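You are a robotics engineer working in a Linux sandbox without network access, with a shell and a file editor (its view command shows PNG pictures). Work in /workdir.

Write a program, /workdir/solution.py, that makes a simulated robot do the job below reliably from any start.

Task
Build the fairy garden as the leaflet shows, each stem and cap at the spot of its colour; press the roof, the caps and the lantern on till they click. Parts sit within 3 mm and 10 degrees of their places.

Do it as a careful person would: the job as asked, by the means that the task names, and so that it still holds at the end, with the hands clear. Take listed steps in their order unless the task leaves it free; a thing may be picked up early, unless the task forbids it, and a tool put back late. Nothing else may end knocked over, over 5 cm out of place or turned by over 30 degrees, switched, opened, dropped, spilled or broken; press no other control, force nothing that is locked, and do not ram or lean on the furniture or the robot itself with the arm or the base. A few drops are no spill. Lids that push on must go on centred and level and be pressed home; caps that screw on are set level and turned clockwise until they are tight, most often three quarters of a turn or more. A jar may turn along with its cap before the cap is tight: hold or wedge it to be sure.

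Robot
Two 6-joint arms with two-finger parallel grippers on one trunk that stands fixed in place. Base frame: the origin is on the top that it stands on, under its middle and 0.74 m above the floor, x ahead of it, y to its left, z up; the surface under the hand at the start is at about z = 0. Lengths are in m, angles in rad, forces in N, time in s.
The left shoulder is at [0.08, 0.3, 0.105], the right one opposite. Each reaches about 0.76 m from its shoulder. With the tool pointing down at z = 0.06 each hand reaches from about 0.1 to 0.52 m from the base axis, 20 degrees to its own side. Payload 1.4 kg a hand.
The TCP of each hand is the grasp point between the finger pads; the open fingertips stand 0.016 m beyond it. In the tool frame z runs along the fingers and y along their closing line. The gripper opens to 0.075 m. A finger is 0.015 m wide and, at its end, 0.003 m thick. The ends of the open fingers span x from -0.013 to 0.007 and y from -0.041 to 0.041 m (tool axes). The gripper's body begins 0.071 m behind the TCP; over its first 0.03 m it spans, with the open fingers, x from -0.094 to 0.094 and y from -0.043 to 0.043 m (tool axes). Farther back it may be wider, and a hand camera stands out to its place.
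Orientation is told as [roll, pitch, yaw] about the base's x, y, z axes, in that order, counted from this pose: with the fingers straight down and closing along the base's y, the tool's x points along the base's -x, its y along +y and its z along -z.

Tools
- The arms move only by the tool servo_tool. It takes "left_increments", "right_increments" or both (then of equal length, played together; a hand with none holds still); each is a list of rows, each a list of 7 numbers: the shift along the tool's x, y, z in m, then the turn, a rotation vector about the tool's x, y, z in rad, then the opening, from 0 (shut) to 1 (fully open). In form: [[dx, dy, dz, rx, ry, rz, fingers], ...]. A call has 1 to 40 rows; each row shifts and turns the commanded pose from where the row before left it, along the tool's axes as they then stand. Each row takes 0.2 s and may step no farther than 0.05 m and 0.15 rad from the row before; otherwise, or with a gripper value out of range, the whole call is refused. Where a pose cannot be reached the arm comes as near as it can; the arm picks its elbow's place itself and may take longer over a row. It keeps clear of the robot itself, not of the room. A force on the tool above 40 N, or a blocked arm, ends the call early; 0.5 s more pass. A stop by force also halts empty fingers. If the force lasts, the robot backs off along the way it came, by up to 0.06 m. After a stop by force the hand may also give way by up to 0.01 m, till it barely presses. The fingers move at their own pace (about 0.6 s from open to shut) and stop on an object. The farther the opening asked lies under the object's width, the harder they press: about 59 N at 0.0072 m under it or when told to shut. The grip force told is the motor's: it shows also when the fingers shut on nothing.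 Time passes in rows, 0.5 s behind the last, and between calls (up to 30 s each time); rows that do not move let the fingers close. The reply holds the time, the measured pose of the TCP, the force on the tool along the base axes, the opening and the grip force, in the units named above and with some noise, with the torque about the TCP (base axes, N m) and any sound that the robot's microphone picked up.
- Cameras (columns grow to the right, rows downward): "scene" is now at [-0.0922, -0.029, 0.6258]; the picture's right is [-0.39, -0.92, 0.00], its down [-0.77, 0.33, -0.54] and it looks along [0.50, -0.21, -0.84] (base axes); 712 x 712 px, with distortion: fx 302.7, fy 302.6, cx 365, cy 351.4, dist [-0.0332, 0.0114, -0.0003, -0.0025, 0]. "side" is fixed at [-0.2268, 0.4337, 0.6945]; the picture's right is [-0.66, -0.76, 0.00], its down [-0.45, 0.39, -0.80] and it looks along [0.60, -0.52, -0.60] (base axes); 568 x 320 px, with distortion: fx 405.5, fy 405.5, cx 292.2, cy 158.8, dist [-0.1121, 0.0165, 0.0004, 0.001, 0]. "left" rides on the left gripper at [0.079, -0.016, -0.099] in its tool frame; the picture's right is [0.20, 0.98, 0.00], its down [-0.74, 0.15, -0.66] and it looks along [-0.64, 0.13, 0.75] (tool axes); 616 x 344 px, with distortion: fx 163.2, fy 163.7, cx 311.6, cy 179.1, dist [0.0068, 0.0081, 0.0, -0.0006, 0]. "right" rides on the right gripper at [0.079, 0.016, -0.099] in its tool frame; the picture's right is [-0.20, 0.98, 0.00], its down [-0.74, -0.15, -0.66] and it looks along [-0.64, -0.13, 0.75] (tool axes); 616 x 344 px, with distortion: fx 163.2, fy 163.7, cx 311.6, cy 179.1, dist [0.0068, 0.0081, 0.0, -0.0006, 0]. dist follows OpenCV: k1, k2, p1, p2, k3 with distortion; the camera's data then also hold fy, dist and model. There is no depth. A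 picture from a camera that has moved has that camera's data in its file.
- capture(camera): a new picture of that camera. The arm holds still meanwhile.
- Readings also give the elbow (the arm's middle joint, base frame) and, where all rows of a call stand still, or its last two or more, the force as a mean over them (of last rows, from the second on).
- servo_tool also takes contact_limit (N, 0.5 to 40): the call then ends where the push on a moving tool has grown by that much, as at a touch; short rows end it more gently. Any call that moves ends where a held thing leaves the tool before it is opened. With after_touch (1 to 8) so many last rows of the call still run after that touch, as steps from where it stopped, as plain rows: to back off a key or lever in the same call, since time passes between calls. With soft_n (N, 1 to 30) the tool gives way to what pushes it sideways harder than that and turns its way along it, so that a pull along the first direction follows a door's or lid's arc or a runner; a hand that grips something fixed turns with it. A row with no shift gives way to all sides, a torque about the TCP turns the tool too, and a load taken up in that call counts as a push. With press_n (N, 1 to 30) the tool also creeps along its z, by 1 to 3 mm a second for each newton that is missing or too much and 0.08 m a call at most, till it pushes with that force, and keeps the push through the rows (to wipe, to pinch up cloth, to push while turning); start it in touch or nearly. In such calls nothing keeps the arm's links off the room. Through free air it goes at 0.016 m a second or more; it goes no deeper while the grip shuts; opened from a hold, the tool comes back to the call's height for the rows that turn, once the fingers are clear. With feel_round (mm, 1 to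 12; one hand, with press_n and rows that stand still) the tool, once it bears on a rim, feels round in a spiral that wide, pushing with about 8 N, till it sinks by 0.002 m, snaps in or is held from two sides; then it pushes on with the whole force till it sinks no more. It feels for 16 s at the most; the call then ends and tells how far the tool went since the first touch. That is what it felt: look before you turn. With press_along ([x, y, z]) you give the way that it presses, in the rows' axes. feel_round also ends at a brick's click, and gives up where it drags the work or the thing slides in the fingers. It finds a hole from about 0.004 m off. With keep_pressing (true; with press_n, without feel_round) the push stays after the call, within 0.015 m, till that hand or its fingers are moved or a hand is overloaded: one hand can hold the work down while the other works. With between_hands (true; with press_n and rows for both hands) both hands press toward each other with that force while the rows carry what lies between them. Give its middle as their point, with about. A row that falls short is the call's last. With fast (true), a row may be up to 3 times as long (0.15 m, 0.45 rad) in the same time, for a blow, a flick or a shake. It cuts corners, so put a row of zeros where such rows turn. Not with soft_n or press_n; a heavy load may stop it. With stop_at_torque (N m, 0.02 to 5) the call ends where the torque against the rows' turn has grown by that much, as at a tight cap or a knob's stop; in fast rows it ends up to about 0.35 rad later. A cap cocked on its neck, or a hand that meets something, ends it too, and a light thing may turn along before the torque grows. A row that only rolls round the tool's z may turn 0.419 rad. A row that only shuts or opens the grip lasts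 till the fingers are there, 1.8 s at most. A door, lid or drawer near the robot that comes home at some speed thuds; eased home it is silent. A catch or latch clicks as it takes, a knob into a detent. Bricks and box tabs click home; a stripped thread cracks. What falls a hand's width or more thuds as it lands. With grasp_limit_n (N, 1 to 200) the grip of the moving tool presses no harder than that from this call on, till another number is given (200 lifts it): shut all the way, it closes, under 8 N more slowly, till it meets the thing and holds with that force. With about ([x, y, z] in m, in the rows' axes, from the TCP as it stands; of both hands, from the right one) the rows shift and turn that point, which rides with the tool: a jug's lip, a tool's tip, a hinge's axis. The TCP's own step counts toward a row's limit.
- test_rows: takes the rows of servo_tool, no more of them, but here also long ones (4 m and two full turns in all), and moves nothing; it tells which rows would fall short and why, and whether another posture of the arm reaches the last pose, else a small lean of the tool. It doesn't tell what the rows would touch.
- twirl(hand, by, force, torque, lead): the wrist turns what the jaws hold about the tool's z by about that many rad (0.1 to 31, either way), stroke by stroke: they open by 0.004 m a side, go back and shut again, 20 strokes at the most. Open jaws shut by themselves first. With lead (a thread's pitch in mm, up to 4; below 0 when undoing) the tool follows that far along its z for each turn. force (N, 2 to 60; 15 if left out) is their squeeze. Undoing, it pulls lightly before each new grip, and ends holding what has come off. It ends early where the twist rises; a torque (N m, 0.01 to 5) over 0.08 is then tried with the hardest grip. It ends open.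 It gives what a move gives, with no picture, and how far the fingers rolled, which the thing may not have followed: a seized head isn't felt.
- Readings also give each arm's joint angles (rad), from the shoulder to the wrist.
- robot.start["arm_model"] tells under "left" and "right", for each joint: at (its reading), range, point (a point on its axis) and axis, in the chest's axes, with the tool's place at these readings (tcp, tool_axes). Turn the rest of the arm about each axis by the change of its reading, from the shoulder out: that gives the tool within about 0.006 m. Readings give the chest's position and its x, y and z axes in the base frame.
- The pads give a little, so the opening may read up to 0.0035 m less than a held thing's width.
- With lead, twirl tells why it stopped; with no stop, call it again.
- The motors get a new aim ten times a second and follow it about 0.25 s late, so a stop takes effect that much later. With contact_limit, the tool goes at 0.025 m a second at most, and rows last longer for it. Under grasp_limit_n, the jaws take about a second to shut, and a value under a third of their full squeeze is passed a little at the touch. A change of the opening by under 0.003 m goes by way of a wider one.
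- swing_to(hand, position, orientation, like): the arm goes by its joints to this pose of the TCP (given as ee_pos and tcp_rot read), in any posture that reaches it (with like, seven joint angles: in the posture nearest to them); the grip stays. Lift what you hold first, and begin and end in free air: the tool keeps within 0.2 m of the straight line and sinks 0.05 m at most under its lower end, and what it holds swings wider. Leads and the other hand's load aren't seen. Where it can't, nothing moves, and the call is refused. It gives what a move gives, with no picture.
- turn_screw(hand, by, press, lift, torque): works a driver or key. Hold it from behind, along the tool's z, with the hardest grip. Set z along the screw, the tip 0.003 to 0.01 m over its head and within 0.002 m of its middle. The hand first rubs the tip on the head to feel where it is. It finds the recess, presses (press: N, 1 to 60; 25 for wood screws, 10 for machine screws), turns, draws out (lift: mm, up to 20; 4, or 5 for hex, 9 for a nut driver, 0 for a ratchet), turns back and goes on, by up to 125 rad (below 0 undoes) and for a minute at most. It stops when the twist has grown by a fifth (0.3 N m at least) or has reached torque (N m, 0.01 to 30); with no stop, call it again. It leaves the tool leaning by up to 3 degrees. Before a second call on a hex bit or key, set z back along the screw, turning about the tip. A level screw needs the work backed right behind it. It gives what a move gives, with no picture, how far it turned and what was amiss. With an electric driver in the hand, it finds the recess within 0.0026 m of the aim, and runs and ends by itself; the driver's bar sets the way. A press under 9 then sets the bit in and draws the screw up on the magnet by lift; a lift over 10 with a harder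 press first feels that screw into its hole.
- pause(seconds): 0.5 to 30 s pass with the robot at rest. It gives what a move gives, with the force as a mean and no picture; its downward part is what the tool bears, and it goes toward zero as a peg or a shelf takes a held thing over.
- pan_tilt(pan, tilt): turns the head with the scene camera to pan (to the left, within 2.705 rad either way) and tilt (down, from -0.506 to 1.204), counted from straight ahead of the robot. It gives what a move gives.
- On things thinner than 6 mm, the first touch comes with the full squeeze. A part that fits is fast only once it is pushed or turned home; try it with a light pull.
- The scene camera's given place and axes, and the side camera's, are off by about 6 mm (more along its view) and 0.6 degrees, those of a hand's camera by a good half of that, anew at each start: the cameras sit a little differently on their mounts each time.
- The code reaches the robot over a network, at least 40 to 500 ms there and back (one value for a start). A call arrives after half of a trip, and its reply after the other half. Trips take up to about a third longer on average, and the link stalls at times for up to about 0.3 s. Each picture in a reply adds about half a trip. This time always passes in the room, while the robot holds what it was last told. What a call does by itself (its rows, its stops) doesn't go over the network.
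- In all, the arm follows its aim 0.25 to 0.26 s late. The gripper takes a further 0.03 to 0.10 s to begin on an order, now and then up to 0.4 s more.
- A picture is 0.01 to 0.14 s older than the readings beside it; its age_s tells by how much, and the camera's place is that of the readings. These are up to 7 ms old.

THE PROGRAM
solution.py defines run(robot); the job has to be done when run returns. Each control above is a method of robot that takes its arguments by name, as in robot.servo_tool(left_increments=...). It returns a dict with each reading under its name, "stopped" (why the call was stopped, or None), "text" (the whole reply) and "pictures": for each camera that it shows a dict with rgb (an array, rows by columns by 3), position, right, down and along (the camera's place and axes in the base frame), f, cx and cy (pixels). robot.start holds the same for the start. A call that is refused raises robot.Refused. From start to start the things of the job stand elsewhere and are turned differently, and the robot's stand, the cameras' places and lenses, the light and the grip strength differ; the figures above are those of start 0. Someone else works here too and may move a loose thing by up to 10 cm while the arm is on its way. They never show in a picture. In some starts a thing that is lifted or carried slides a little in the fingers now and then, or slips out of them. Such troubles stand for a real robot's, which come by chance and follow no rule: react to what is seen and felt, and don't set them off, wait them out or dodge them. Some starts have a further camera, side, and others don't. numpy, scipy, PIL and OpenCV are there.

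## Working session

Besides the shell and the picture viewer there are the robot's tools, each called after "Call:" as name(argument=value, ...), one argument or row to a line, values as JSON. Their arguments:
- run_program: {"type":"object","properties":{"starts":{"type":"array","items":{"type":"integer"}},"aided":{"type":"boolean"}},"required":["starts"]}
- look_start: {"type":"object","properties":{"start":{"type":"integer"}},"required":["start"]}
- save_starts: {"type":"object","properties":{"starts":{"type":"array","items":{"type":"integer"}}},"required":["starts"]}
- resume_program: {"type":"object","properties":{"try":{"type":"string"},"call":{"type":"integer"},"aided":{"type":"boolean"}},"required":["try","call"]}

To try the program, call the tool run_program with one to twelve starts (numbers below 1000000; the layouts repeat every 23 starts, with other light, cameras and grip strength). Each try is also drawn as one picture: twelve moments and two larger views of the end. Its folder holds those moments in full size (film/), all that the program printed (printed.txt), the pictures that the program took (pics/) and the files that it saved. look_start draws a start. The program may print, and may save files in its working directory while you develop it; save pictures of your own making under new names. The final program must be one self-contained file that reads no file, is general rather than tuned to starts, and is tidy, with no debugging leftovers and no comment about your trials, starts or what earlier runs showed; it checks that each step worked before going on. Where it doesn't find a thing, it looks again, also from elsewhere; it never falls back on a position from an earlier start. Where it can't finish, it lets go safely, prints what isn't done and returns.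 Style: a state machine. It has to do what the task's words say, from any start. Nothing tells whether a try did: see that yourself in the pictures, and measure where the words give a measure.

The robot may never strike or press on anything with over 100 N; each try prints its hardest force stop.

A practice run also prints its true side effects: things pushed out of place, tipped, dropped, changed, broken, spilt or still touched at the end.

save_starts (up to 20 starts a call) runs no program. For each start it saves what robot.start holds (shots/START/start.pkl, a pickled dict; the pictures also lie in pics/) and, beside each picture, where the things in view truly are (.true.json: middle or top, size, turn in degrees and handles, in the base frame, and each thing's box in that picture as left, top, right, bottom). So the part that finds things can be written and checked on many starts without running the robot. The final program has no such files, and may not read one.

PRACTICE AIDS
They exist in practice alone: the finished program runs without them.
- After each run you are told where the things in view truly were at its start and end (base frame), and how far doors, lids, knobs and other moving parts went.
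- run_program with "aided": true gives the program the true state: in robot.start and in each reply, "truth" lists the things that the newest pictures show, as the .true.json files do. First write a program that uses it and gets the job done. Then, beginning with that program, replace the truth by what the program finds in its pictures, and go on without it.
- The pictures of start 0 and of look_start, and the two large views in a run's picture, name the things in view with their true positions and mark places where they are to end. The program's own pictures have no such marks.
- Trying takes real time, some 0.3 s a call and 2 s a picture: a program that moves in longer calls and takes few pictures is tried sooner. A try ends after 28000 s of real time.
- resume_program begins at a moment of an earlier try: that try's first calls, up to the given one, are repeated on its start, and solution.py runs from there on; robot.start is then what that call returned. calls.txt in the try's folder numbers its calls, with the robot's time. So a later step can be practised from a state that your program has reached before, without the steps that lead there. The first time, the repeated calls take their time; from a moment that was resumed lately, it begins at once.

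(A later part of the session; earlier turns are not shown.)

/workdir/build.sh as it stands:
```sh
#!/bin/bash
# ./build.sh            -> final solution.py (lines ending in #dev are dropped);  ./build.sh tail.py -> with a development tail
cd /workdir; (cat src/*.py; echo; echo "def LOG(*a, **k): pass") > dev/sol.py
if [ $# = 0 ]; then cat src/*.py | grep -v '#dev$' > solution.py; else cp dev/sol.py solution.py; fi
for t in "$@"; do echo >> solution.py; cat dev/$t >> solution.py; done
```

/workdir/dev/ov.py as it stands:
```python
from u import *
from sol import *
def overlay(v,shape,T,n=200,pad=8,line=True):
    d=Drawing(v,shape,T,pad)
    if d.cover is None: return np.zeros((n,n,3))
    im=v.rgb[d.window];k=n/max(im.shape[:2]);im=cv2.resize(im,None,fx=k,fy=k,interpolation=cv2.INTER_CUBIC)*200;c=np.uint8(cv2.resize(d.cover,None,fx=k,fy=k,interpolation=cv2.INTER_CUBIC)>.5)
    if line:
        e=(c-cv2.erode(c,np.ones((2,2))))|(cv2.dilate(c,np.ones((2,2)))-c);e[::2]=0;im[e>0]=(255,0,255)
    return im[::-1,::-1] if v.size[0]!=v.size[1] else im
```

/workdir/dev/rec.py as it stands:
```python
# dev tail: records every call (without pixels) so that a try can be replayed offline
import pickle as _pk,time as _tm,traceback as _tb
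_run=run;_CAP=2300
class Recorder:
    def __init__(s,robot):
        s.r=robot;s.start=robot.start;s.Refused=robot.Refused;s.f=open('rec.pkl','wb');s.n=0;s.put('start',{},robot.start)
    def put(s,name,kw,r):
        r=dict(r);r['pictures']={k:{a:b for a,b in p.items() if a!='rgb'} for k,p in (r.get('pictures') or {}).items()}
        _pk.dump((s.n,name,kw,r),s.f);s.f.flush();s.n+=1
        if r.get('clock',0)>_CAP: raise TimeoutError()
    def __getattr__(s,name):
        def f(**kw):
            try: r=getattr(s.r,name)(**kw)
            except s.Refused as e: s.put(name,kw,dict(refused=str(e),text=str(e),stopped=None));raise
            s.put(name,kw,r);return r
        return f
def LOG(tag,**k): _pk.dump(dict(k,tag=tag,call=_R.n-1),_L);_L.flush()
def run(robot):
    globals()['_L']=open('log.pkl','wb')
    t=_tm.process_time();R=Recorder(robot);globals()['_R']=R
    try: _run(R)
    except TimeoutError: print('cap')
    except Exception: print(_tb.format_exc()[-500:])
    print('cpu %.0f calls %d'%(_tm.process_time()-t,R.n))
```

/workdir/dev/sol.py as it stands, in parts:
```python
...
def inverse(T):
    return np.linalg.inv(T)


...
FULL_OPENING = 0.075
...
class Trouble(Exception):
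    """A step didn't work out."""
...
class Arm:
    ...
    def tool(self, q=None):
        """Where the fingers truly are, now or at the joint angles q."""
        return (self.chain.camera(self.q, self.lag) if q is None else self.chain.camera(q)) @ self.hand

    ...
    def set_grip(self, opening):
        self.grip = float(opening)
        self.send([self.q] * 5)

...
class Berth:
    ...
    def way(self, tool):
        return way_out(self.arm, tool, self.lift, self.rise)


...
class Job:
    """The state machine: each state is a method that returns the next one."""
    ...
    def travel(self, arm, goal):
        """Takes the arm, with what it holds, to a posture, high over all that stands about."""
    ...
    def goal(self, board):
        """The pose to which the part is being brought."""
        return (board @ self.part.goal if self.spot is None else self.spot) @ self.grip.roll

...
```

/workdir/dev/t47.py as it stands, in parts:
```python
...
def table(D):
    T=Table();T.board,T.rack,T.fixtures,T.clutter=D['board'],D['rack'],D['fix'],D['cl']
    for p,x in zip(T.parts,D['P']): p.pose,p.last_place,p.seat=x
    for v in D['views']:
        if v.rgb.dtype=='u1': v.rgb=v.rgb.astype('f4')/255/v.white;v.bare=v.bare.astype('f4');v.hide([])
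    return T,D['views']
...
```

```bash
cd /workdir && cat src/50_arm.py src/55_grip.py
```

```text
# ---------------------------------------------------------------- moving a soft arm

class Trouble(Exception):
    """A step didn't work out."""


def leeway(aside, up, tilt, turn):
    """Turns a pose's offset into shares of what is allowed, which is given in millimetres and degrees."""
    return np.diag(np.diag(sigmas(aside, aside, up, tilt, tilt, turn)) ** -0.5)


class Arm:
    """Drives one arm by joint angles, making up for the friction in its joints."""

    # How far a joint trails its aim: by itself, for each N m that it bears, and after a brisk move.
    FRICTION = np.array([[7, 2, 9, 8, 11, 13], [0, 3.7, 2, 3.4, 0, 0], [0, 0, 2, 8, 6, 5]]) / 1000
    DROOP = np.array([0, 2.3, 3.4, 0, 0, 0]) / 1000
    RUN_UP = np.array([10, 10, 11, 12, 12, 12]) / 1000
    SCATTER = np.array([1, 1, 1.6, 1, 0.7, 1]) / 1000
    PLAY = 0.0015

    def __init__(self, robot, side):
        self.robot, self.side = robot, side
        self.chain = Chain(side, robot.start["arm_model"][side]["range"])
        self.body = Body(self.chain)
        self.q, self.lag, self.clicked = None, np.zeros(6), False
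        self.read(robot.start)
        self.aim, self.rows_left, self.grip = self.chain.forward(self.q), 0, FULL_OPENING
        self.trim = np.zeros((2, 6))
        self.lens = View(robot.start["pictures"][side])
        self.chain.mount = inverse(self.chain.forward(self.q)) @ self.lens.told
        self.hand = inverse(self.chain.mount)
        self.mark_hand(self.lens)
        self.sightings, self.calibrated = [], False

    def read(self, reply):
        """Takes in a reply; the joint angles are sharpened by the finer reading of the tool's pose."""
        q = np.delete(reply[self.side + "_joint angles"], 2)
        told = tool_pose(reply[self.side + "_ee_pos"], *reply[self.side + "_tcp_rot"])
        T = self.chain.forward(q)
        weights = np.array([6, 6, 6, 1, 1, 1])
        gap = np.r_[told[:3, 3] - T[:3, 3], rotvec(told[:3, :3] @ T[:3, :3].T)] * weights
        J = self.chain.jacobian(q) * weights[:, None]
        q += np.linalg.solve(J.T @ J + np.eye(6), J.T @ gap)
        if self.q is not None:
            self.lag = np.where(abs(q - self.q) > 1.5 * self.PLAY, np.sign(q - self.q), self.lag)
        self.q, self.opening = q, reply[self.side + "_opening"]
        self.clicked |= "snap" in str(reply.get("heard"))
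        self.force = np.array(reply[self.side + "_contact_force"])  #dev

    def tool(self, q=None):
        """Where the fingers truly are, now or at the joint angles q."""
        return (self.chain.camera(self.q, self.lag) if q is None else self.chain.camera(q)) @ self.hand

    def solve(self, T):
        """Joint angles that truly bring the fingers to T (one pose or many); NaN out of reach."""
        q = self.chain.backward(T)
        for _ in range(3):
            known = np.nan_to_num(q)
            q = self.chain.backward(T @ inverse(self.tool(known)) @ self.chain.forward(known)) + 0 * q[..., 1:2]
        return q

    def anchor(self):
        """Gives the arm a known aim where it stands: rows count from the last aim, and their errors add up."""
        q = np.clip(self.q - self.DROOP, self.chain.low + 0.03, self.chain.high - 0.03)
        aim = self.chain.forward(q)
        angles = Rotation.from_matrix(aim[:3, :3] @ TOOL_DOWN).as_euler("xyz")
        try:
            self.read(self.robot.swing_to(hand=self.side, position=aim[:3, 3].tolist(), orientation=angles.tolist(),
                                          like=np.insert(q, 2, 0).tolist()))
            self.aim, self.rows_left = aim, 40
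        except self.robot.Refused:
            self.rows_left = 1

    def send(self, aims):
        """Runs through joint aims; raises Trouble where the robot stops the arm."""
        rows = []
        for q in aims:
            T = self.chain.forward(np.clip(q - self.DROOP, self.chain.low + 0.01, self.chain.high - 0.01))
            whole = between(self.aim, T)
            for left in range(int(max(norm(whole[:3]) / 0.049, norm(whole[3:]) / 0.148)) + 1, 0, -1):
                row = (between(self.aim, T) / left).round(4)
                rows.append(row.tolist() + [self.grip / FULL_OPENING])
                self.aim = self.aim @ step(row)
        self.rows_left -= len(rows)
        for first in range(0, len(rows), 40):
            reply = self.robot.servo_tool(**{self.side + "_increments": rows[first:first + 40]})
            self.read(reply)
            if reply["stopped"] or "out of reach" in reply["text"]:
                self.aim, self.rows_left = self.chain.forward(self.q), 0
                if reply["stopped"]:
                    raise Trouble(reply["stopped"])
                self.anchor()
                break

    def drag(self, q, pace=1.0):
        """How far the joints trail their aims when they come up to q by steps of `pace`."""
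        alone, by_load, by_pace = self.FRICTION
        return alone + by_load * abs(self.chain.burden(q)) + by_pace * np.minimum(abs(pace) / 0.02, 1)

    def follow(self, path):
        """Runs through joint angles, each joint's aim leading it by its friction."""
        if self.rows_left <= 0:
            self.anchor()
        aims, last, lead = [], self.q, np.zeros(6)
        for q in path:
            lead = np.clip(lead + (q - last) / 0.003, -1, 1)
            aims.append(q + lead * self.drag(q, q - last))
            last = q
        self.send(aims + [aims[-1], aims[-1], last])
        self.lag = np.where(abs(lead) == 1, lead, self.lag)
        LOG("follow", e=self.q - last, lead=lead, q=last)  #dev
        if norm(between(self.chain.forward(last), self.chain.forward(self.q))[:3]) > 0.014:
            raise Trouble("the arm was held up")

    def line(self, T, pace=0.015, start=None):
        """Joint angles along the straight way to T."""
        start = self.tool(self.q) if start is None else start
        whole = between(start, T)
        count = int(max(norm(whole[:3]) / pace, norm(whole[3:]) / 0.12)) + 1
        path = self.solve(np.array([start @ step(whole * (i + 1) / count) for i in range(count)]))
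        if self.chain.margin(path).min() < 0:
            raise Trouble("out of reach")
        return list(path)

    def rise(self, height, pace):
        """Joint angles that lift the tool: straight up where the arm can, else by the shoulder alone."""
        path, count = [self.q], int(height / pace) + 1
        for _ in range(count):
            q = self.solve(shift(z=height / count) @ self.tool(path[-1]))
            free = self.chain.margin(q) > 0.02 and self.body.own_room(q, self.opening) > 0
            path.append(q if free else path[-1] - height / count * self.arc(PAD)[1])
        return path[1:]

    def sweep(self, start, goal):
        """Joint angles along the straight way in joint space."""
        tools = self.chain.forward(np.linspace(start, goal, 9))
        steps = np.array([between(a, b) for a, b in zip(tools, tools[1:])])
        count = int(8 * max(norm(steps[:, :3]).max() / 0.04, norm(steps[:, 3:]).max() / 0.13)) + 1
        return list(np.linspace(start, goal, count + 1)[1:])

    def arc(self, point):
        """How a point of the tool moves while the shoulder alone lowers it by one unit, and the shoulder's turn for that."""
        way = self.chain.jacobian(self.q, point)[:3, 1]
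        return way / -way[2], np.eye(6)[1] / -way[2]

    def dip(self, depth, point):
        """Lowers the tool softly by the shoulder alone, while friction holds the other joints."""
        turn = self.arc(point)[1]
        aims = [self.q + turn * each + np.sign(turn) * self.drag(self.q) for each in np.linspace(0.002, depth, 5)]
        self.send(aims + aims[-1:])

    def push(self, force, point):
        """Presses a point of the tool straight down."""
        aim = self.chain.pressing(self.q, force, point)
        self.send([(self.q + aim) / 2, aim, aim])

    def relax(self):
        self.send([self.q, self.q])

    def settle(self, T, weights, point=(0.0, 0.0, 0.0), rounds=4):
        """Nudges a few joints at a time, each with a run-up from above, till a point of the tool is where T puts it.

        Returns the share of the leeway by which it is still off.
        """
        for left in range(rounds, -1, -1):
            now = self.tool()
            gap = weights @ np.r_[apply(T, point) - apply(now, point), rotvec(T[:3, :3] @ now[:3, :3].T)]
            if abs(gap).max() < 1 or not left:
                return abs(gap).max()
            if self.rows_left <= 0:
                self.anchor()
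            J = self.chain.jacobian(self.q, point)
            choices = np.indices([2] * 6).reshape(6, -1).T[1:]
            effects = weights @ J * choices[:, None]
            turns = np.linalg.pinv(effects) @ gap
            rests = abs(gap - (effects @ turns[..., None])[..., 0])
            best = np.argmin((0.3 * rests ** 2 + 8 * np.maximum(rests - 0.7, 0) ** 2 + effects ** 2 @ self.SCATTER ** 2).sum(1))
            way = choices[best] * np.where(J[2] > 0.01, -1, 1)
            goal = self.q + turns[best] + choices[best] * (way - self.lag) * self.chain.errors[15:21]
            index, drag = ((way > 0).astype(int), np.arange(6)), self.drag(self.q)
            back, ahead = goal - way * (drag + self.RUN_UP + abs(self.trim[index])), goal + way * (drag + self.trim[index])
            before = self.q  #dev
            self.send([back, back, ahead, ahead, ahead, goal])
            self.lag = np.where(way, way, self.lag)
            LOG("nudge", gap=gap, way=way, wanted=goal - before, e=self.q - goal, trim=self.trim[index], q=goal)  #dev
            self.trim[index] = np.clip(self.trim[index] + 0.4 * way * (goal - self.q), -0.007, 0.007)

        self.grip = float(opening)
        self.send([self.q] * 5)

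    def picture(self):
        """A new view of the hand camera, with what the hand hides marked in it."""
        view = View(self.robot.capture(camera=self.side)["pictures"][self.side], self.lens.white)
        view.q, view.lag = self.chain.backward(view.told @ inverse(self.chain.mount)), self.lag
        view.pose = self.chain.camera(view.q, view.lag)
        self.mark_hand(view)
        return view

    def mark_hand(self, view):
        hand = Drawing(view, hand_shape(self.opening), view.pose @ self.hand, 3, fine=1)
        view.bare[hand.window] = cv2.erode(hand.depth, np.ones((5, 5)))
        view.hide([])


# ---------------------------------------------------------------- choosing a grip

GAPS = np.array([0.011, 0.0075, 0.005])
HEADROOM = 0.078


def holds_on(part, start, turns, width, tips):
    """The poses, in a part's frame, in which the tool can close on it where it stands or lies."""
    middle = apply(start, (tips + 0.006) * UP)
    low = max(middle[2] - 0.006, apply(start, part.cloud)[:, 2].min() + 0.0005)
    turns = [turn for turn in np.radians(turns) if abs(np.cos(turn) * start[2, 1]) < 0.05] or np.radians([90, 270])
    leans = [tool_pose(0, 0, pitch) @ shift(*-PAD) for pitch in np.linspace(0.9, -0.9, 13 if len(turns) > 2 else 37)]
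    leans = np.array([shift(z=-apply(T, FINGERTIPS)[:, 2].min()) @ T for T in leans])
    holds = np.reshape([inverse(start) @ flat(*middle[:2], yaw_of(start) + turn, low) @ leans for turn in turns], (-1, 4, 4))
    x, y, z = np.moveaxis(carry(inverse(holds), part.cloud), -1, 0) / MM
    by_fingers = (z < 16) & (x > np.interp(z, FINGER[:, 0], FINGER[:, 1])) & (x < 8)
    return holds[~(by_fingers & (abs(y) > width / MM / 2 + 3)).any(1)]


def way_out(arm, tools, lift, rise):
    """Three postures from low to high: straight up by `lift`, then on up to `rise`, backwards if the tool leans far."""
    back = -tools[..., :3, 2]
    way = np.array([tools] * 3)
    way[1:, ..., 2, 3] += lift
    way[2, ..., :3, 3] += (rise - lift) * np.where(back[..., 2:] < 0.87, back / np.maximum(back[..., 2:], 0.5), UP)
    q = arm.solve(way)
    q[2, ..., 3] = np.minimum(q[2, ..., 3], arm.chain.high[3] - 0.08)
    return q


def pinch_of(hold):
    """The frame between the pads, with y along their closing line and z along the part."""
    return pose(np.c_[np.cross(hold[:3, 1], UP), hold[:3, 1], UP], apply(hold, PAD))


class Reach:
    """How well an arm can bring its fingers down to each of many poses, round a part of some width, and press there."""

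    def __init__(self, arm, tools, width, lift, ground, solids, force=0.0):
        self.arm, self.lift, self.rise = arm, lift, max(HEADROOM - ground, lift + 0.008)
        _, first, index = np.unique(tools.reshape(-1, 16).round(4) + 0, axis=0, return_index=True, return_inverse=True)
        q = way_out(arm, tools.reshape(-1, 4, 4)[first], lift, self.rise)
        margin = arm.chain.margin(q).min(0)
        strain = abs(np.nan_to_num(q[0]) - arm.chain.ZERO) @ [0, 0, 0, 0, 4, 0.5] + 0.1 / np.maximum(margin, 0.04)
        rooms, openings, left = np.full(len(first), -1.0), np.zeros(len(first)), np.flatnonzero(margin > 0.04)
        for gap in GAPS[::-1]:
            opening = min(width + 2 * gap, FULL_OPENING)
            room = np.minimum(arm.body.room(q[:, left], solids, opening, enough=0.012).min(0), gap - 0.002)
            left, room = left[room > rooms[left]], room[room > rooms[left]]
            rooms[left], openings[left] = room, opening
            left = left[room > gap - 0.0021]
        free = rooms > 0.001
        if force and free.any():
            strain[free] += np.clip(-arm.body.own_room(arm.chain.pressing(q[0, free], force), width) / MM + 2, 0, force)
        scores = np.where(free, -24 / (rooms / MM + 1.5) - strain, -np.inf)
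        self.score, self.room, self.opening = (each[index].reshape(tools.shape[:-2]) for each in (scores, rooms, openings))

    def berth(self, *index):
        return Berth(self.arm, self.opening[index], self.lift, self.rise, self.room[index])


class Berth:
    """How the hand comes down to a part, or goes up from it."""

    def __init__(self, arm, opening, lift, rise, room):
        self.arm, self.opening, self.lift, self.rise, self.room = arm, opening, lift, rise, room

    def way(self, tool):
        return way_out(self.arm, tool, self.lift, self.rise)


class Grip:
    """A way to take a part up and set it down.

    onset, hold: the tool's pose on the part before and after the fingers shut. roll: the turn it is given where it is set.
    """

    def __init__(self, onset, hold, roll, width, pick, place, score):
        self.arm, self.onset, self.hold, self.pinch, self.roll = pick.arm, onset, hold, pinch_of(hold), roll
        self.width, self.pick, self.place, self.score = width, pick, place, score

    def likeness(self, other):
        return (self.arm is other.arm) * np.exp(-(norm(between(self.hold, other.hold)[3:]) / 0.5) ** 2)


def find_grips(arm, part, start, goal, rolls, costs, solids, slant):
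    """The grips by which the arm can take the part from a pose to a goal, where it is turned by one of the rolls.

    slant: the angle at which the fingers' closing line stands to the table at first.
    """
    grips, force = [], 0 if goal[2, 3] == 0 else 14 if part.clicks else 5
    for number, (turns, width, tips) in enumerate(part.grips):
        width, tips = width * MM, tips * MM
        lifts = [max(((part.cloud - tips * UP) @ T[..., 2, :3].T).max() + 0.005, 0.025) for T in (start, rolls)]
        holds = holds_on(part, start, turns, width, tips)
        pinches = np.reshape([pinch_of(hold) for hold in holds], (-1, 4, 4)) if slant else np.eye(4)
        onsets = pinches @ pose(rot([slant, 0, 0])) @ inverse(pinches) @ holds
        pick = Reach(arm, start @ onsets, width, lifts[0], apply(start, part.cloud)[:, 2].min(), solids)
        level = abs(holds[:, :3, 1] @ rolls[:, 2, :3].T) < 0.05
        pairs = np.argwhere(level & np.isfinite(pick.score)[:, None])
        place = Reach(arm, goal @ rolls[pairs[:, 1]] @ holds[pairs[:, 0]], width, lifts[1], goal[2, 3], solids, force)
        pitches = np.arcsin(holds[:, 2, 0].clip(-1, 1))
        ease = pick.score - 3 * abs(pitches + 0.05) - 12 * np.maximum(-pitches - 0.3, 0) ** 2 - 3 * number
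        scores = place.score + ease[pairs[:, 0]] - costs[pairs[:, 1]]
        order = np.argsort(-scores)[:np.isfinite(scores).sum()]
        for n in order[np.unique(pairs[order, 0], return_index=True)[1]]:
            i, k = pairs[n]
            grips.append(Grip(onsets[i], holds[i], rolls[k], width, pick.berth(i), place.berth(n), scores[n]))
    return grips


class Mouth:
    """Where the held part would seem to be if it truly sat in its place, as its touches there show."""

    CELL = 0.00025
    OFFSETS = (np.stack(np.indices((65, 65, 49)), -1) - [32, 32, 24]) * CELL

    def __init__(self, part, ray):
        """ray: the direction in which the camera sees the part, along which it tells least."""
        along = self.OFFSETS @ ray
        across = norm(self.OFFSETS - along[..., None] * ray)
        self.odds = (1 + (along * max(abs(ray[2]), 0.5) / 0.002) ** 2 + (across / 0.001) ** 2) ** -3
        self.part, self.aim, self.misses = part, np.zeros(3), 0

    def touched(self, place, pressed):
        """Takes in where the part seemed to come to rest. Returns the chance that it is in or, if pressed, home."""
        def near(height):
            return 0.9 / (1 + ((z - height) / 0.7) ** 2) ** 2

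        lead, z = self.part.lead / MM, (place[2] - self.OFFSETS[..., 2]) / MM
        fits = 0.9 * np.exp(-(norm(place[:2] - self.OFFSETS[..., :2]) / (self.part.play + 0.0002)) ** 3)
        partway = ((z > -0.5) & (z < lead - 1)) / lead
        inside = self.odds * (fits + 0.02) * (0.85 * near(0) + 0.15 * partway if pressed else partway)
        self.odds = inside + self.odds * ((1 - fits) * near(lead - 0.3) + 0.0002)
        chance = inside[z < (3 if pressed else lead)].sum() / self.odds.sum()
        self.odds /= self.odds.sum()
        return chance

    def aim_anew(self, aside=False):
        """Aims at the likeliest place or, to learn the height of the rim, beside it."""
        best = blur(self.odds.sum(2), 0.7 * self.part.play / self.CELL).argmax()
        self.aim = np.r_[self.OFFSETS[:, :, 0, :2].reshape(-1, 2)[best] + 0.0025 * aside, (self.odds * self.OFFSETS[..., 2]).sum()]
        self.odds = ndimage.gaussian_filter(self.odds, 0.6)
        self.misses += 1
```

```bash
cd /workdir && cat src/38_parts.py; cat dev/lg.py; cat dev/bench.py
```

```text
# ---------------------------------------------------------------- the parts and their places

ALL_ROUND = range(0, 360, 15)
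SLOT_DEPTH = 7
RACK_HALF, RACK_FLOOR, RACK_TOP = (0.034, 0.073), 0.005, 0.013
RACK_SLOTS = [shift(0, y, RACK_FLOOR) for y in (-0.06, -0.02, 0.02, 0.06)]
RACK = rack_shape()

# The share of a picture's contrast that a part's plain shape explains, where it is not about 0.62.
USUAL_FITS = {"lamp post": 0.8, "stump": 0.78, "upper storey": 0.75, "tea light": 0.72, "bridge": 0.7, "lantern": 0.68,
              "short stem": 0.52, "door": 0.5, "fence": 0.5}


class Part:
    """One part of the kit, and what is known of it.

    place: x, y and height over the lawn of its underside, once it is seated.
    lead: how far above that it first meets its peg, ring or slot.
    grips: the turns (degrees) in which the fingers may close on it, its width there, and the fingertips' height.
    period: the turn (degrees) after which it looks the same; 0 if it is round.
    after: the part that has to be seated first.
    """

    def __init__(self, name, shape, paints, place, lead, grips, period=0, after=None, clicks=False, racked=False):
        self.name, self.shape, self.paints, self.grips = name, shape, paints, grips
        self.goal = shift(place[0] * MM, place[1] * MM, (LAWN + place[2]) * MM)
        self.lead, self.period, self.after, self.clicks, self.racked = lead * MM, period, after, clicks, racked
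        self.rolls = np.array([flat(0, 0, np.radians(turn)) for turn in range(0, 360, period or 15)])
        corners = shape.corners.reshape(-1, 3)
        self.cloud = corners[np.unique((corners / 0.005).round(), axis=0, return_index=True)[1]]
        self.height, self.radius = corners[:, 2].max(), norm(corners[:, :2]).max()
        self.flat_sided = racked or period == 180
        self.usual_fit = USUAL_FITS.get(name, 0.62)
        self.play = 0.0006 if self.flat_sided or place[:2] == COTTAGE and self.radius > 0.01 else 0.001
        self.middle = UP * np.average(shape.centres[:, 2], weights=shape.areas)
        self.rests, self.leans = self.balance()
        self.pose = self.last_place = self.seat = None
        self.failures, self.decoys, self.moves = [], [], 0

    def tipped(self, angle):
        """Its pose on the table when it is tipped about its x axis."""
        T = pose(rot([angle, 0, 0])) @ shift(*-self.middle)
        return shift(z=-apply(T, self.shape.corners)[..., 2].min()) @ T

    def balance(self):
        """The angles by which it can be tipped and stay so, and for each some angles from which it falls back to that."""
        angles = np.radians(np.arange(120 if self.racked else 181))
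        heights = np.array([apply(self.tipped(angle), self.middle)[2] for angle in angles])
        rests = np.flatnonzero((heights == ndimage.minimum_filter1d(heights, 41, mode="mirror")) | (angles == 0))
        leans = [(angles[a], lean) for a, b in zip(rests, rests[1:]) for lean in np.linspace(0, 0.75, 4) * angles[heights[a:b].argmax()]]
        return np.union1d(angles[rests], -angles[rests] * (self.name == "door")), leans

    def resting(self, angle):
        """Its pose on the table when it rests tipped by about that angle."""
        return self.tipped(self.rests[abs(self.rests - angle).argmin()])

    def flipped(self):
        """Its pose if it is the other way up, or lies the other way round."""
        ground = apply(self.pose, self.shape.corners)[..., 2].min()
        return levelled(self.pose @ shift(*self.middle), ground) @ flat(0, 0, np.pi) @ self.resting(np.pi - tipping(self.pose))

    def stands(self):
        return tilt_of(self.pose) < 0.1

    def lose(self):
        if self.pose is not None:
            self.last_place = self.pose[:3, 3] * [1, 1, 0]
        self.pose = self.seat = None

    def doubt(self):
        """Gives up a pose that has led to nothing, and trusts it less if it is found again."""
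        self.decoys.append(self.pose)
        self.lose()

    def trust(self, T):
        """How much a find at T counts: less where it has fallen over, has left the rack, or was sought in vain."""
        doubts = sum(norm(T[:3, 3] - each[:3, 3]) < 0.02 for each in self.decoys) + (self.racked and abs(T[2, 3] - RACK_FLOOR) > MM)
        return (1 - 0.08 * tilt_of(T)) * 0.8 ** doubts

    def solids(self, T):
        if self.flat_sided:
            return [Solid(T, *self.shape.corners.max((0, 1))[:2], 0, self.height)]
        heights, radii = self.shape.corners[..., 2], norm(self.shape.corners[..., :2])
        slim = radii[heights > 0.6 * self.height].max()
        return [Solid(T, 0, 0, self.radius, heights[radii > slim + MM].max(initial=0) + 0.004), Solid(T, 0, 0, slim, self.height)]


def kit():
    """The parts of each step of the leaflet."""
    def round_grip(width, tips):
        return [(ALL_ROUND, width, tips)]

    door = Part("door", door_shape(), ["teal"], (*DOOR_SLOT, -SLOT_DEPTH), SLOT_DEPTH,
                [((90, 270), 23.8, 13), ((0, 180), 4.6, 25)], period=360, racked=True)
    light = Part("tea light", tea_light_shape(), ["white", "flame"], (*COTTAGE, 0), 6, round_grip(34, 7.5))
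    lower = Part("lower storey", lower_storey_shape(), ["cream", "cream inside"], (*COTTAGE, 0), 6,
                 round_grip(55, 18), period=360, after=light)
    upper = Part("upper storey", upper_storey_shape(), ["pink", "pink inside"], (*COTTAGE, 39), 7,
                 round_grip(48, 17), period=360, after=lower)
    roof = Part("roof", roof_shape(), ["red"], (*COTTAGE, 70), 7, round_grip(18.4, 42) + round_grip(32.8, -5),
                after=upper, clicks=True)
    pot = Part("chimney pot", chimney_pot_shape(), ["clay", "clay inside"], (*COTTAGE, 126), 8, round_grip(16.6, 4), after=roof)
    post = Part("lamp post", lamp_post_shape(), ["iron"], (*SPOTS["black"], 0), 10, round_grip(13, 30))
    stems, tops = [], [Part("lantern", lantern_shape(), ["iron", "pane"], (*SPOTS["black"], 58), 7,
                            [(range(0, 360, 60), 19.4, 4)], period=60, after=post, clicks=True)]
    for size, top, colour, radius in (("tall", 52, "purple", 20), ("medium", 38, "yellow", 17.5), ("short", 24, "blue", 15)):
        stems.append(Part(size + " stem", stem_shape(top, colour), ["cream", "brass"], (*SPOTS[colour], 0), 10, round_grip(15, top / 2)))
        tops.append(Part(colour + " cap", cap_shape(radius, colour), [colour], (*SPOTS[colour], top), 7,
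                         round_grip(2 * radius, 1.5), after=stems[-1], clicks=True))
    stump = Part("stump", stump_shape(), ["bark", "sawn"], (*SPOTS["brown"], 0), 10, round_grip(26.5, 6))
    bridge = Part("bridge", bridge_shape(), ["wood", "rail"], (*np.mean(BRIDGE_SLOTS, 0), -SLOT_DEPTH), SLOT_DEPTH,
                  [((0, 180), 20, 12), ((90, 270), 56, 3)], period=180)
    fences = [Part("fence", fence_shape(), ["white"], (*slot, -SLOT_DEPTH), SLOT_DEPTH,
                   [((0, 180), 4.6, 15), ((90, 270), 43.4, 13)], period=180, racked=True) for slot in FENCE_SLOTS]
    return [[door, light], [lower], [upper], [roof], [pot], [post, *stems], tops, [stump, bridge], fences]

from ld import *
import sys,re
def log(d):
    f=open(d+'/log.pkl','rb');out=[]
    while 1:
        try: out.append(pickle.load(f))
        except Exception: return out
def mm(A,B):
    v=between(A,B);return '(%.1f %.1f %.1f|%.1f %.1f %.1f)'%(*v[:3]*1000,*np.degrees(v[3:]))
def rd(s): return sorted(glob.glob(f'/workdir/runs/*{s}' if '_' in str(s) else f'/workdir/runs/*_start{s}'))[-1]
def show(d,only=None):
    out='';name=None
    for e in log(d):
        t=e['tag']
        if t=='state': name=e['name'];st=e['state']
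        if only and not any(o in str(name) for o in only): continue
        if t=='grip':
            H=e['hold'];out+=f"\n{e['call']} {e['name']} {e['side'][0]} s{e['score']:.0f} p{np.arcsin(H[2,0]):.2f} t{np.degrees(np.arctan2(-H[0,1],H[1,1])):.0f} r{e['rooms'][0]*1e3:.0f}/{e['rooms'][1]*1e3:.0f}"+(' STOP' if e['spot'] is not None else '')
        if t=='review' and (e['quality']<.55 or norm(e['T'][:3,3]-e['old'][:3,3])>.005): out+=f" [rev {e['name']} q{e['quality']:.2f} {norm(e['T'][:3,3]-e['old'][:3,3])*1000:.0f}mm]"
        if t=='grasp' and only: out+=f" G o{e['opening']*1000:.1f}"+mm(e['old'],e['tool'])
        if t=='measure' and only: out+=f" {'L' if e.get('loose') else 'M'}{e['call']} q{e['quality']:.2f}"+mm(e['old']@e['pinch'],e['T']@e['pinch'])
        if t=='probe': out+=f" {e['sunk']*1000:.1f}"+('<%.1f,%.1f>'%tuple(e['landing'][:2]*1000) if only else '')
        if t=='touch' and only: out+="t(%.1f %.1f %.1f)"%tuple((e['at']-e['lead']*UP)*1000)+f"c{e['chance']:.1f}"
        if t=='press': out+=f" F{e['asked']}/{e['at'][2]*1000:.1f}"+('C' if e['clicked'] else '')
        if t=='seated' and (only or norm(e['at'])>.003 or e.get('chance',1)<.9): out+=" S(%.1f %.1f %.1f)"%tuple(e['at']*1000)+f"c{e.get('chance',0):.1f}"
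        if t=='verify' and (only or e['quality']<.6 or norm(between(e['old'],e['T'])[:3])>.002): out+=f" V q{e['quality']:.2f}"+mm(e['old'],e['T'])
        if t=='trouble': out+=f" !{e['call']} {st} {e['text'][:20]}"
    print(d[-12:],out if only else out.replace('\n',' | '))
def replay(d,hook,stop=None,own=True):
    """runs the try's own program on its recording; hook(tag,data,locals,call)"""
    import types
    m=types.ModuleType('m');src=open(d+'/solution.py' if own else '/workdir/dev/sol.py').read().split('# dev tail')[0];exec(compile(src,'m','exec'),m.__dict__)
    R=Replay(d,stop,strict=True);m.print=lambda *a:None
    m.LOG=lambda tag,**k:hook(tag,k,sys._getframe(1).f_locals,R.n-1)
    try: m.run(R)
    except End: pass
from ov import overlay
def label(im,t):
    im=np.ascontiguousarray(np.clip(im,0,255).astype('u1'));cv2.putText(im,str(t),(2,12),0,.42,(255,255,0));return im
if __name__=='__main__':
    for s in sys.argv[1].split(','): show(rd(s),sys.argv[2:])
# planning benchmark with an ideal robot: python3 bench.py layouts seed
from lg import *
import traceback
def layout(k):
    f=f'/workdir/dev/lay/{k}.pkl'
    if os.path.exists(f): return pickle.load(open(f,'rb'))
    if k<12 or glob.glob(f'/workdir/runs/*_start{115+k}'):
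        from job import job
        S=145 if k==7 else 115+k;L=log(rd(S));c=[e for e in L if e['tag']=='grip'][0]['call'];J,_,m=job(S,c);T=J.table
        cv=lambda s:(s.pose,*s.half[:2],s.radius,s.half[2],-s.half[2])
        D=dict(board=T.board,rack=T.rack,fix={a:cv(s) for a,s in T.fixtures.items()},cl=[cv(s) for s in T.clutter],P=[p.pose for p in T.parts],err=J.arm.chain.errors)
        os.makedirs('/workdir/dev/lay',exist_ok=True);pickle.dump(D,open(f,'wb'));return D
    tr=truth(k);P=lambda t,z=0:flat(*t['centre'][:2],np.radians(t['yaw']),z)
    T=Table();T.board=P([t for t in tr if t['name']=='garden base'][0]);T.take_as_crowded();T.place_wall([View(start(k)['pictures']['scene'])]);T.fixtures['leaflet']=Solid(shift(.51,T.board[1,3]-.03)@LEAFLET_LEAN@shift(.1),.205,.215,0,.006,-.2)
    poses=[]
    for p in T.parts:
        t=next((t for t in tr if t['name']==NM.get(p.name,p.name)),None)
        if t: tr.remove(t)
        poses.append(t and P(t,.005*p.racked))
    return dict(board=T.board,rack=poses[0]@inverse(RACK_SLOTS[0]),fix={a:(s.pose,*s.half[:2],s.radius,s.half[2],-s.half[2]) for a,s in T.fixtures.items()},cl=[],P=poses,err=Chain.USUAL)
Arm.FRICTION=Arm.FRICTION*0;Arm.DROOP=Arm.DROOP*0
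sol.fit_shape=lambda views,shape,T,*a,**k:(T,.6)
_sg=Arm.set_grip
def setup(k,seed=0):
    D=layout(k);R=Fake(k);J=Job(R);Tb=J.table;rng=np.random.default_rng(seed*100+k)
    if 'wall' in D['fix']: D['fix']['wall']=(shift(.25,round(D['fix']['wall'][0][1,3]*20)/20+.002),1,.206,0,1)
    M=shift(*rng.uniform(-.025,.025,2)) if seed else np.eye(4)
    Tb.board=M@D['board'];Tb.rack=M@D['rack'];Tb.fixtures={a:Solid(M@s[0],*s[1:]) for a,s in D['fix'].items()};Tb.clutter=[Solid(M@s[0],*s[1:]) for s in D['cl']]
    for p,T in zip(Tb.parts,D['P']):
        if T is None: p.moves=99
        else: p.pose=M@T@flat(0,0,rng.uniform(-.5,.5)*(seed>0)*(not p.racked))
    J.arm.chain.errors=D['err'].copy();J.arm.hand=inverse(J.arm.chain.mount@step(D['err'][21:]))
    J.surveyed=J.arm.calibrated=True
    J.tuck(J.arms[1],[-1.0]);J.tuck(J.arm)
    Tb.review=lambda *a:True;Tb.match_stance=lambda *a:None;Tb.sight=lambda v,r=0:Tb.board
    def cal(): J.arm.calibrated=True;return J.approach
    J.calibrate=cal;J.missing=lambda *a:[]
    def f(s,o): R.r[s.side+'_opening']=o or J.grip.width;_sg(s,o)
    Arm.set_grip=f
    def push(s,*a): s.clicked=True
    Arm.push=push
    for a in J.arms: a.mark_hand=lambda v:None
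    return J,R
def play(J,R,tag=''):
    st=J.choose;t=time.process_time();out=''
    sol.print=lambda *a:None
    while st:
        if st==J.grasp:
            g=J.grip;p=np.arcsin(g.hold[2,0])
            if J.spot is not None or g.score<-14 or p<-.55 or J.arm.side=='left': out+=f" [{J.part.name} {J.arm.side[0]}{g.score:.0f} p{p:.2f}{' STOP' if J.spot is not None else ''}]"
        try: st=st()
        except Trouble as e: out+=f" !{J.part and J.part.name} {st.__name__} {e}";st=J.after_trouble(e)
    print(tag,'cpu %.0f'%(time.process_time()-t),out,'LEFT',[p.name for p in J.table.parts if p.seat is None and p.moves<99],flush=True)
if __name__=='__main__':
    for k in eval(sys.argv[1]):
        for seed in eval(sys.argv[2]) if sys.argv[2:] else [0]: play(*setup(k,seed),f'{k}/{seed}')
```

```bash
cd /workdir && cat > dev/drop.py <<'EOF'
# dev tail: lets some parts fall on purpose, to practise the recovery
_CAP=3600
_carry=Job.carry;_D={}
def _dropping(self):
    if 'rng' not in _D:
        import os
        _D['rng']=r=np.random.default_rng(int(os.getcwd().split('start')[-1]));_D['who']=set(r.choice(19,5,replace=False).tolist())
    n=self.table.parts.index(self.part);r=_D['rng'];arm=self.arm
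    if n in _D['who']:
        _D['who'].discard(n);share=r.choice([0,r.uniform(0,1)])
        follow=arm.follow
        def part_way(path):
            k=int(share*len(path))
            if k: follow(path[:k])
        arm.follow=part_way
        try: self.travel(arm,self.grip.place.way(self.goal(self.table.board)@inverse(self.held))[2])
        finally: del arm.follow
        LOG('drop',name=self.part.name,T=arm.tool()@self.held,share=share)
        arm.set_grip(min(arm.opening+.012,FULL_OPENING));arm.set_grip(0)
        raise Trouble('DROP %.2f'%share)
    return _carry(self)
_dropping.__name__='carry'
Job.carry=_dropping
EOF
export OMP_NUM_THREADS=1 OPENBLAS_NUM_THREADS=1; ./build.sh rec.py drop.py; cd dev; (timeout 560 python3 bench.py "range(0,12)" "[0]" > /tmp/b1.txt 2>&1 &) ; timeout 560 python3 bench.py "range(12,23)" "[0]" > /tmp/b2.txt 2>&1; sleep 15; cat /tmp/b1.txt /tmp/b2.txt | cut -c1-250
```

```text
0/0 cpu 7  [roof r-10 p-0.60] [blue cap r-11 p-0.60] LEFT []
1/0 cpu 6  [short stem r-11 p-0.60] [blue cap r-16 p-0.75] LEFT []
2/0 cpu 6  [lamp post r-10 p-0.60] [blue cap r-12 p-0.75] [stump r-14 p-0.75] LEFT []
3/0 cpu 7  [door l-12 p-0.05] [tea light l-6 p-0.15] [lower storey l-6 p-0.15] [upper storey l-6 p-0.15] [roof l-8 p-0.45] [chimney pot l-9 p-0.45] [bridge r-11 p-0.05 STOP] [fence l-9 p0.00] [fence l-6 p-0.05] [fence r-18 p-0.55] LEFT []
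4/0 cpu 6  [blue cap r-11 p-0.60] [stump r-9 p-0.60] LEFT []
5/0 cpu 6  [roof r-11 p-0.75] LEFT []
6/0 cpu 7  [door l-12 p-0.05] [tea light l-6 p-0.15] [lower storey l-6 p-0.15] [upper storey l-6 p-0.15] [roof l-7 p-0.30] [chimney pot l-9 p-0.45] [short stem r-15 p-0.75] [bridge r-7 p-0.05 STOP] [fence l-9 p0.00] [fence l-8 p0.10] [fence l-14 p0.1
7/0 cpu 6  LEFT []
8/0 cpu 8  [yellow cap l-17 p0.15 STOP] LEFT []
9/0 cpu 6  [tea light r-16 p0.45] [lamp post r-8 p-0.60] [blue cap r-13 p-0.75] [stump r-10 p-0.75] LEFT []
10/0 cpu 7  [stump r-12 p-0.60] LEFT []
11/0 cpu 7  [stump r-10 p-0.60] LEFT []
12/0 cpu 6  [roof r-9 p-0.60] [short stem r-11 p-0.60] [stump r-11 p-0.60] LEFT []
13/0 cpu 6  [roof r-8 p-0.60] [lantern r-12 p-0.60] [blue cap r-12 p-0.75] [stump r-9 p-0.60] LEFT []
14/0 cpu 6  [roof r-8 p-0.60] [blue cap r-13 p-0.75] [stump r-8 p-0.60] LEFT []
15/0 cpu 6  [lantern r-14 p-0.60] [blue cap r-11 p-0.60] [stump r-11 p-0.60] LEFT []
16/0 cpu 6  [short stem r-10 p-0.60] [stump r-11 p-0.60] [bridge r-11 p-0.55] LEFT []
17/0 cpu 6  [blue cap r-12 p-0.75] [stump r-10 p-0.60] LEFT []
18/0 cpu 8  [roof r-9 p-0.60] [lantern r-11 p-0.60] [blue cap r-10 p-0.60] [stump r-13 p-0.75] [bridge r-7 p-0.05 STOP] LEFT []
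19/0 cpu 6  [blue cap r-11 p-0.60] [stump r-10 p-0.60] [fence r-14 p-0.45] LEFT []
20/0 cpu 6  [blue cap r-11 p-0.60] LEFT []
21/0 cpu 6  [roof r-11 p-0.75] [short stem r-13 p-0.75] LEFT []
22/0 cpu 6  [roof r-8 p-0.60] [blue cap r-12 p-0.60] [stump r-17 p-0.75] LEFT []
```

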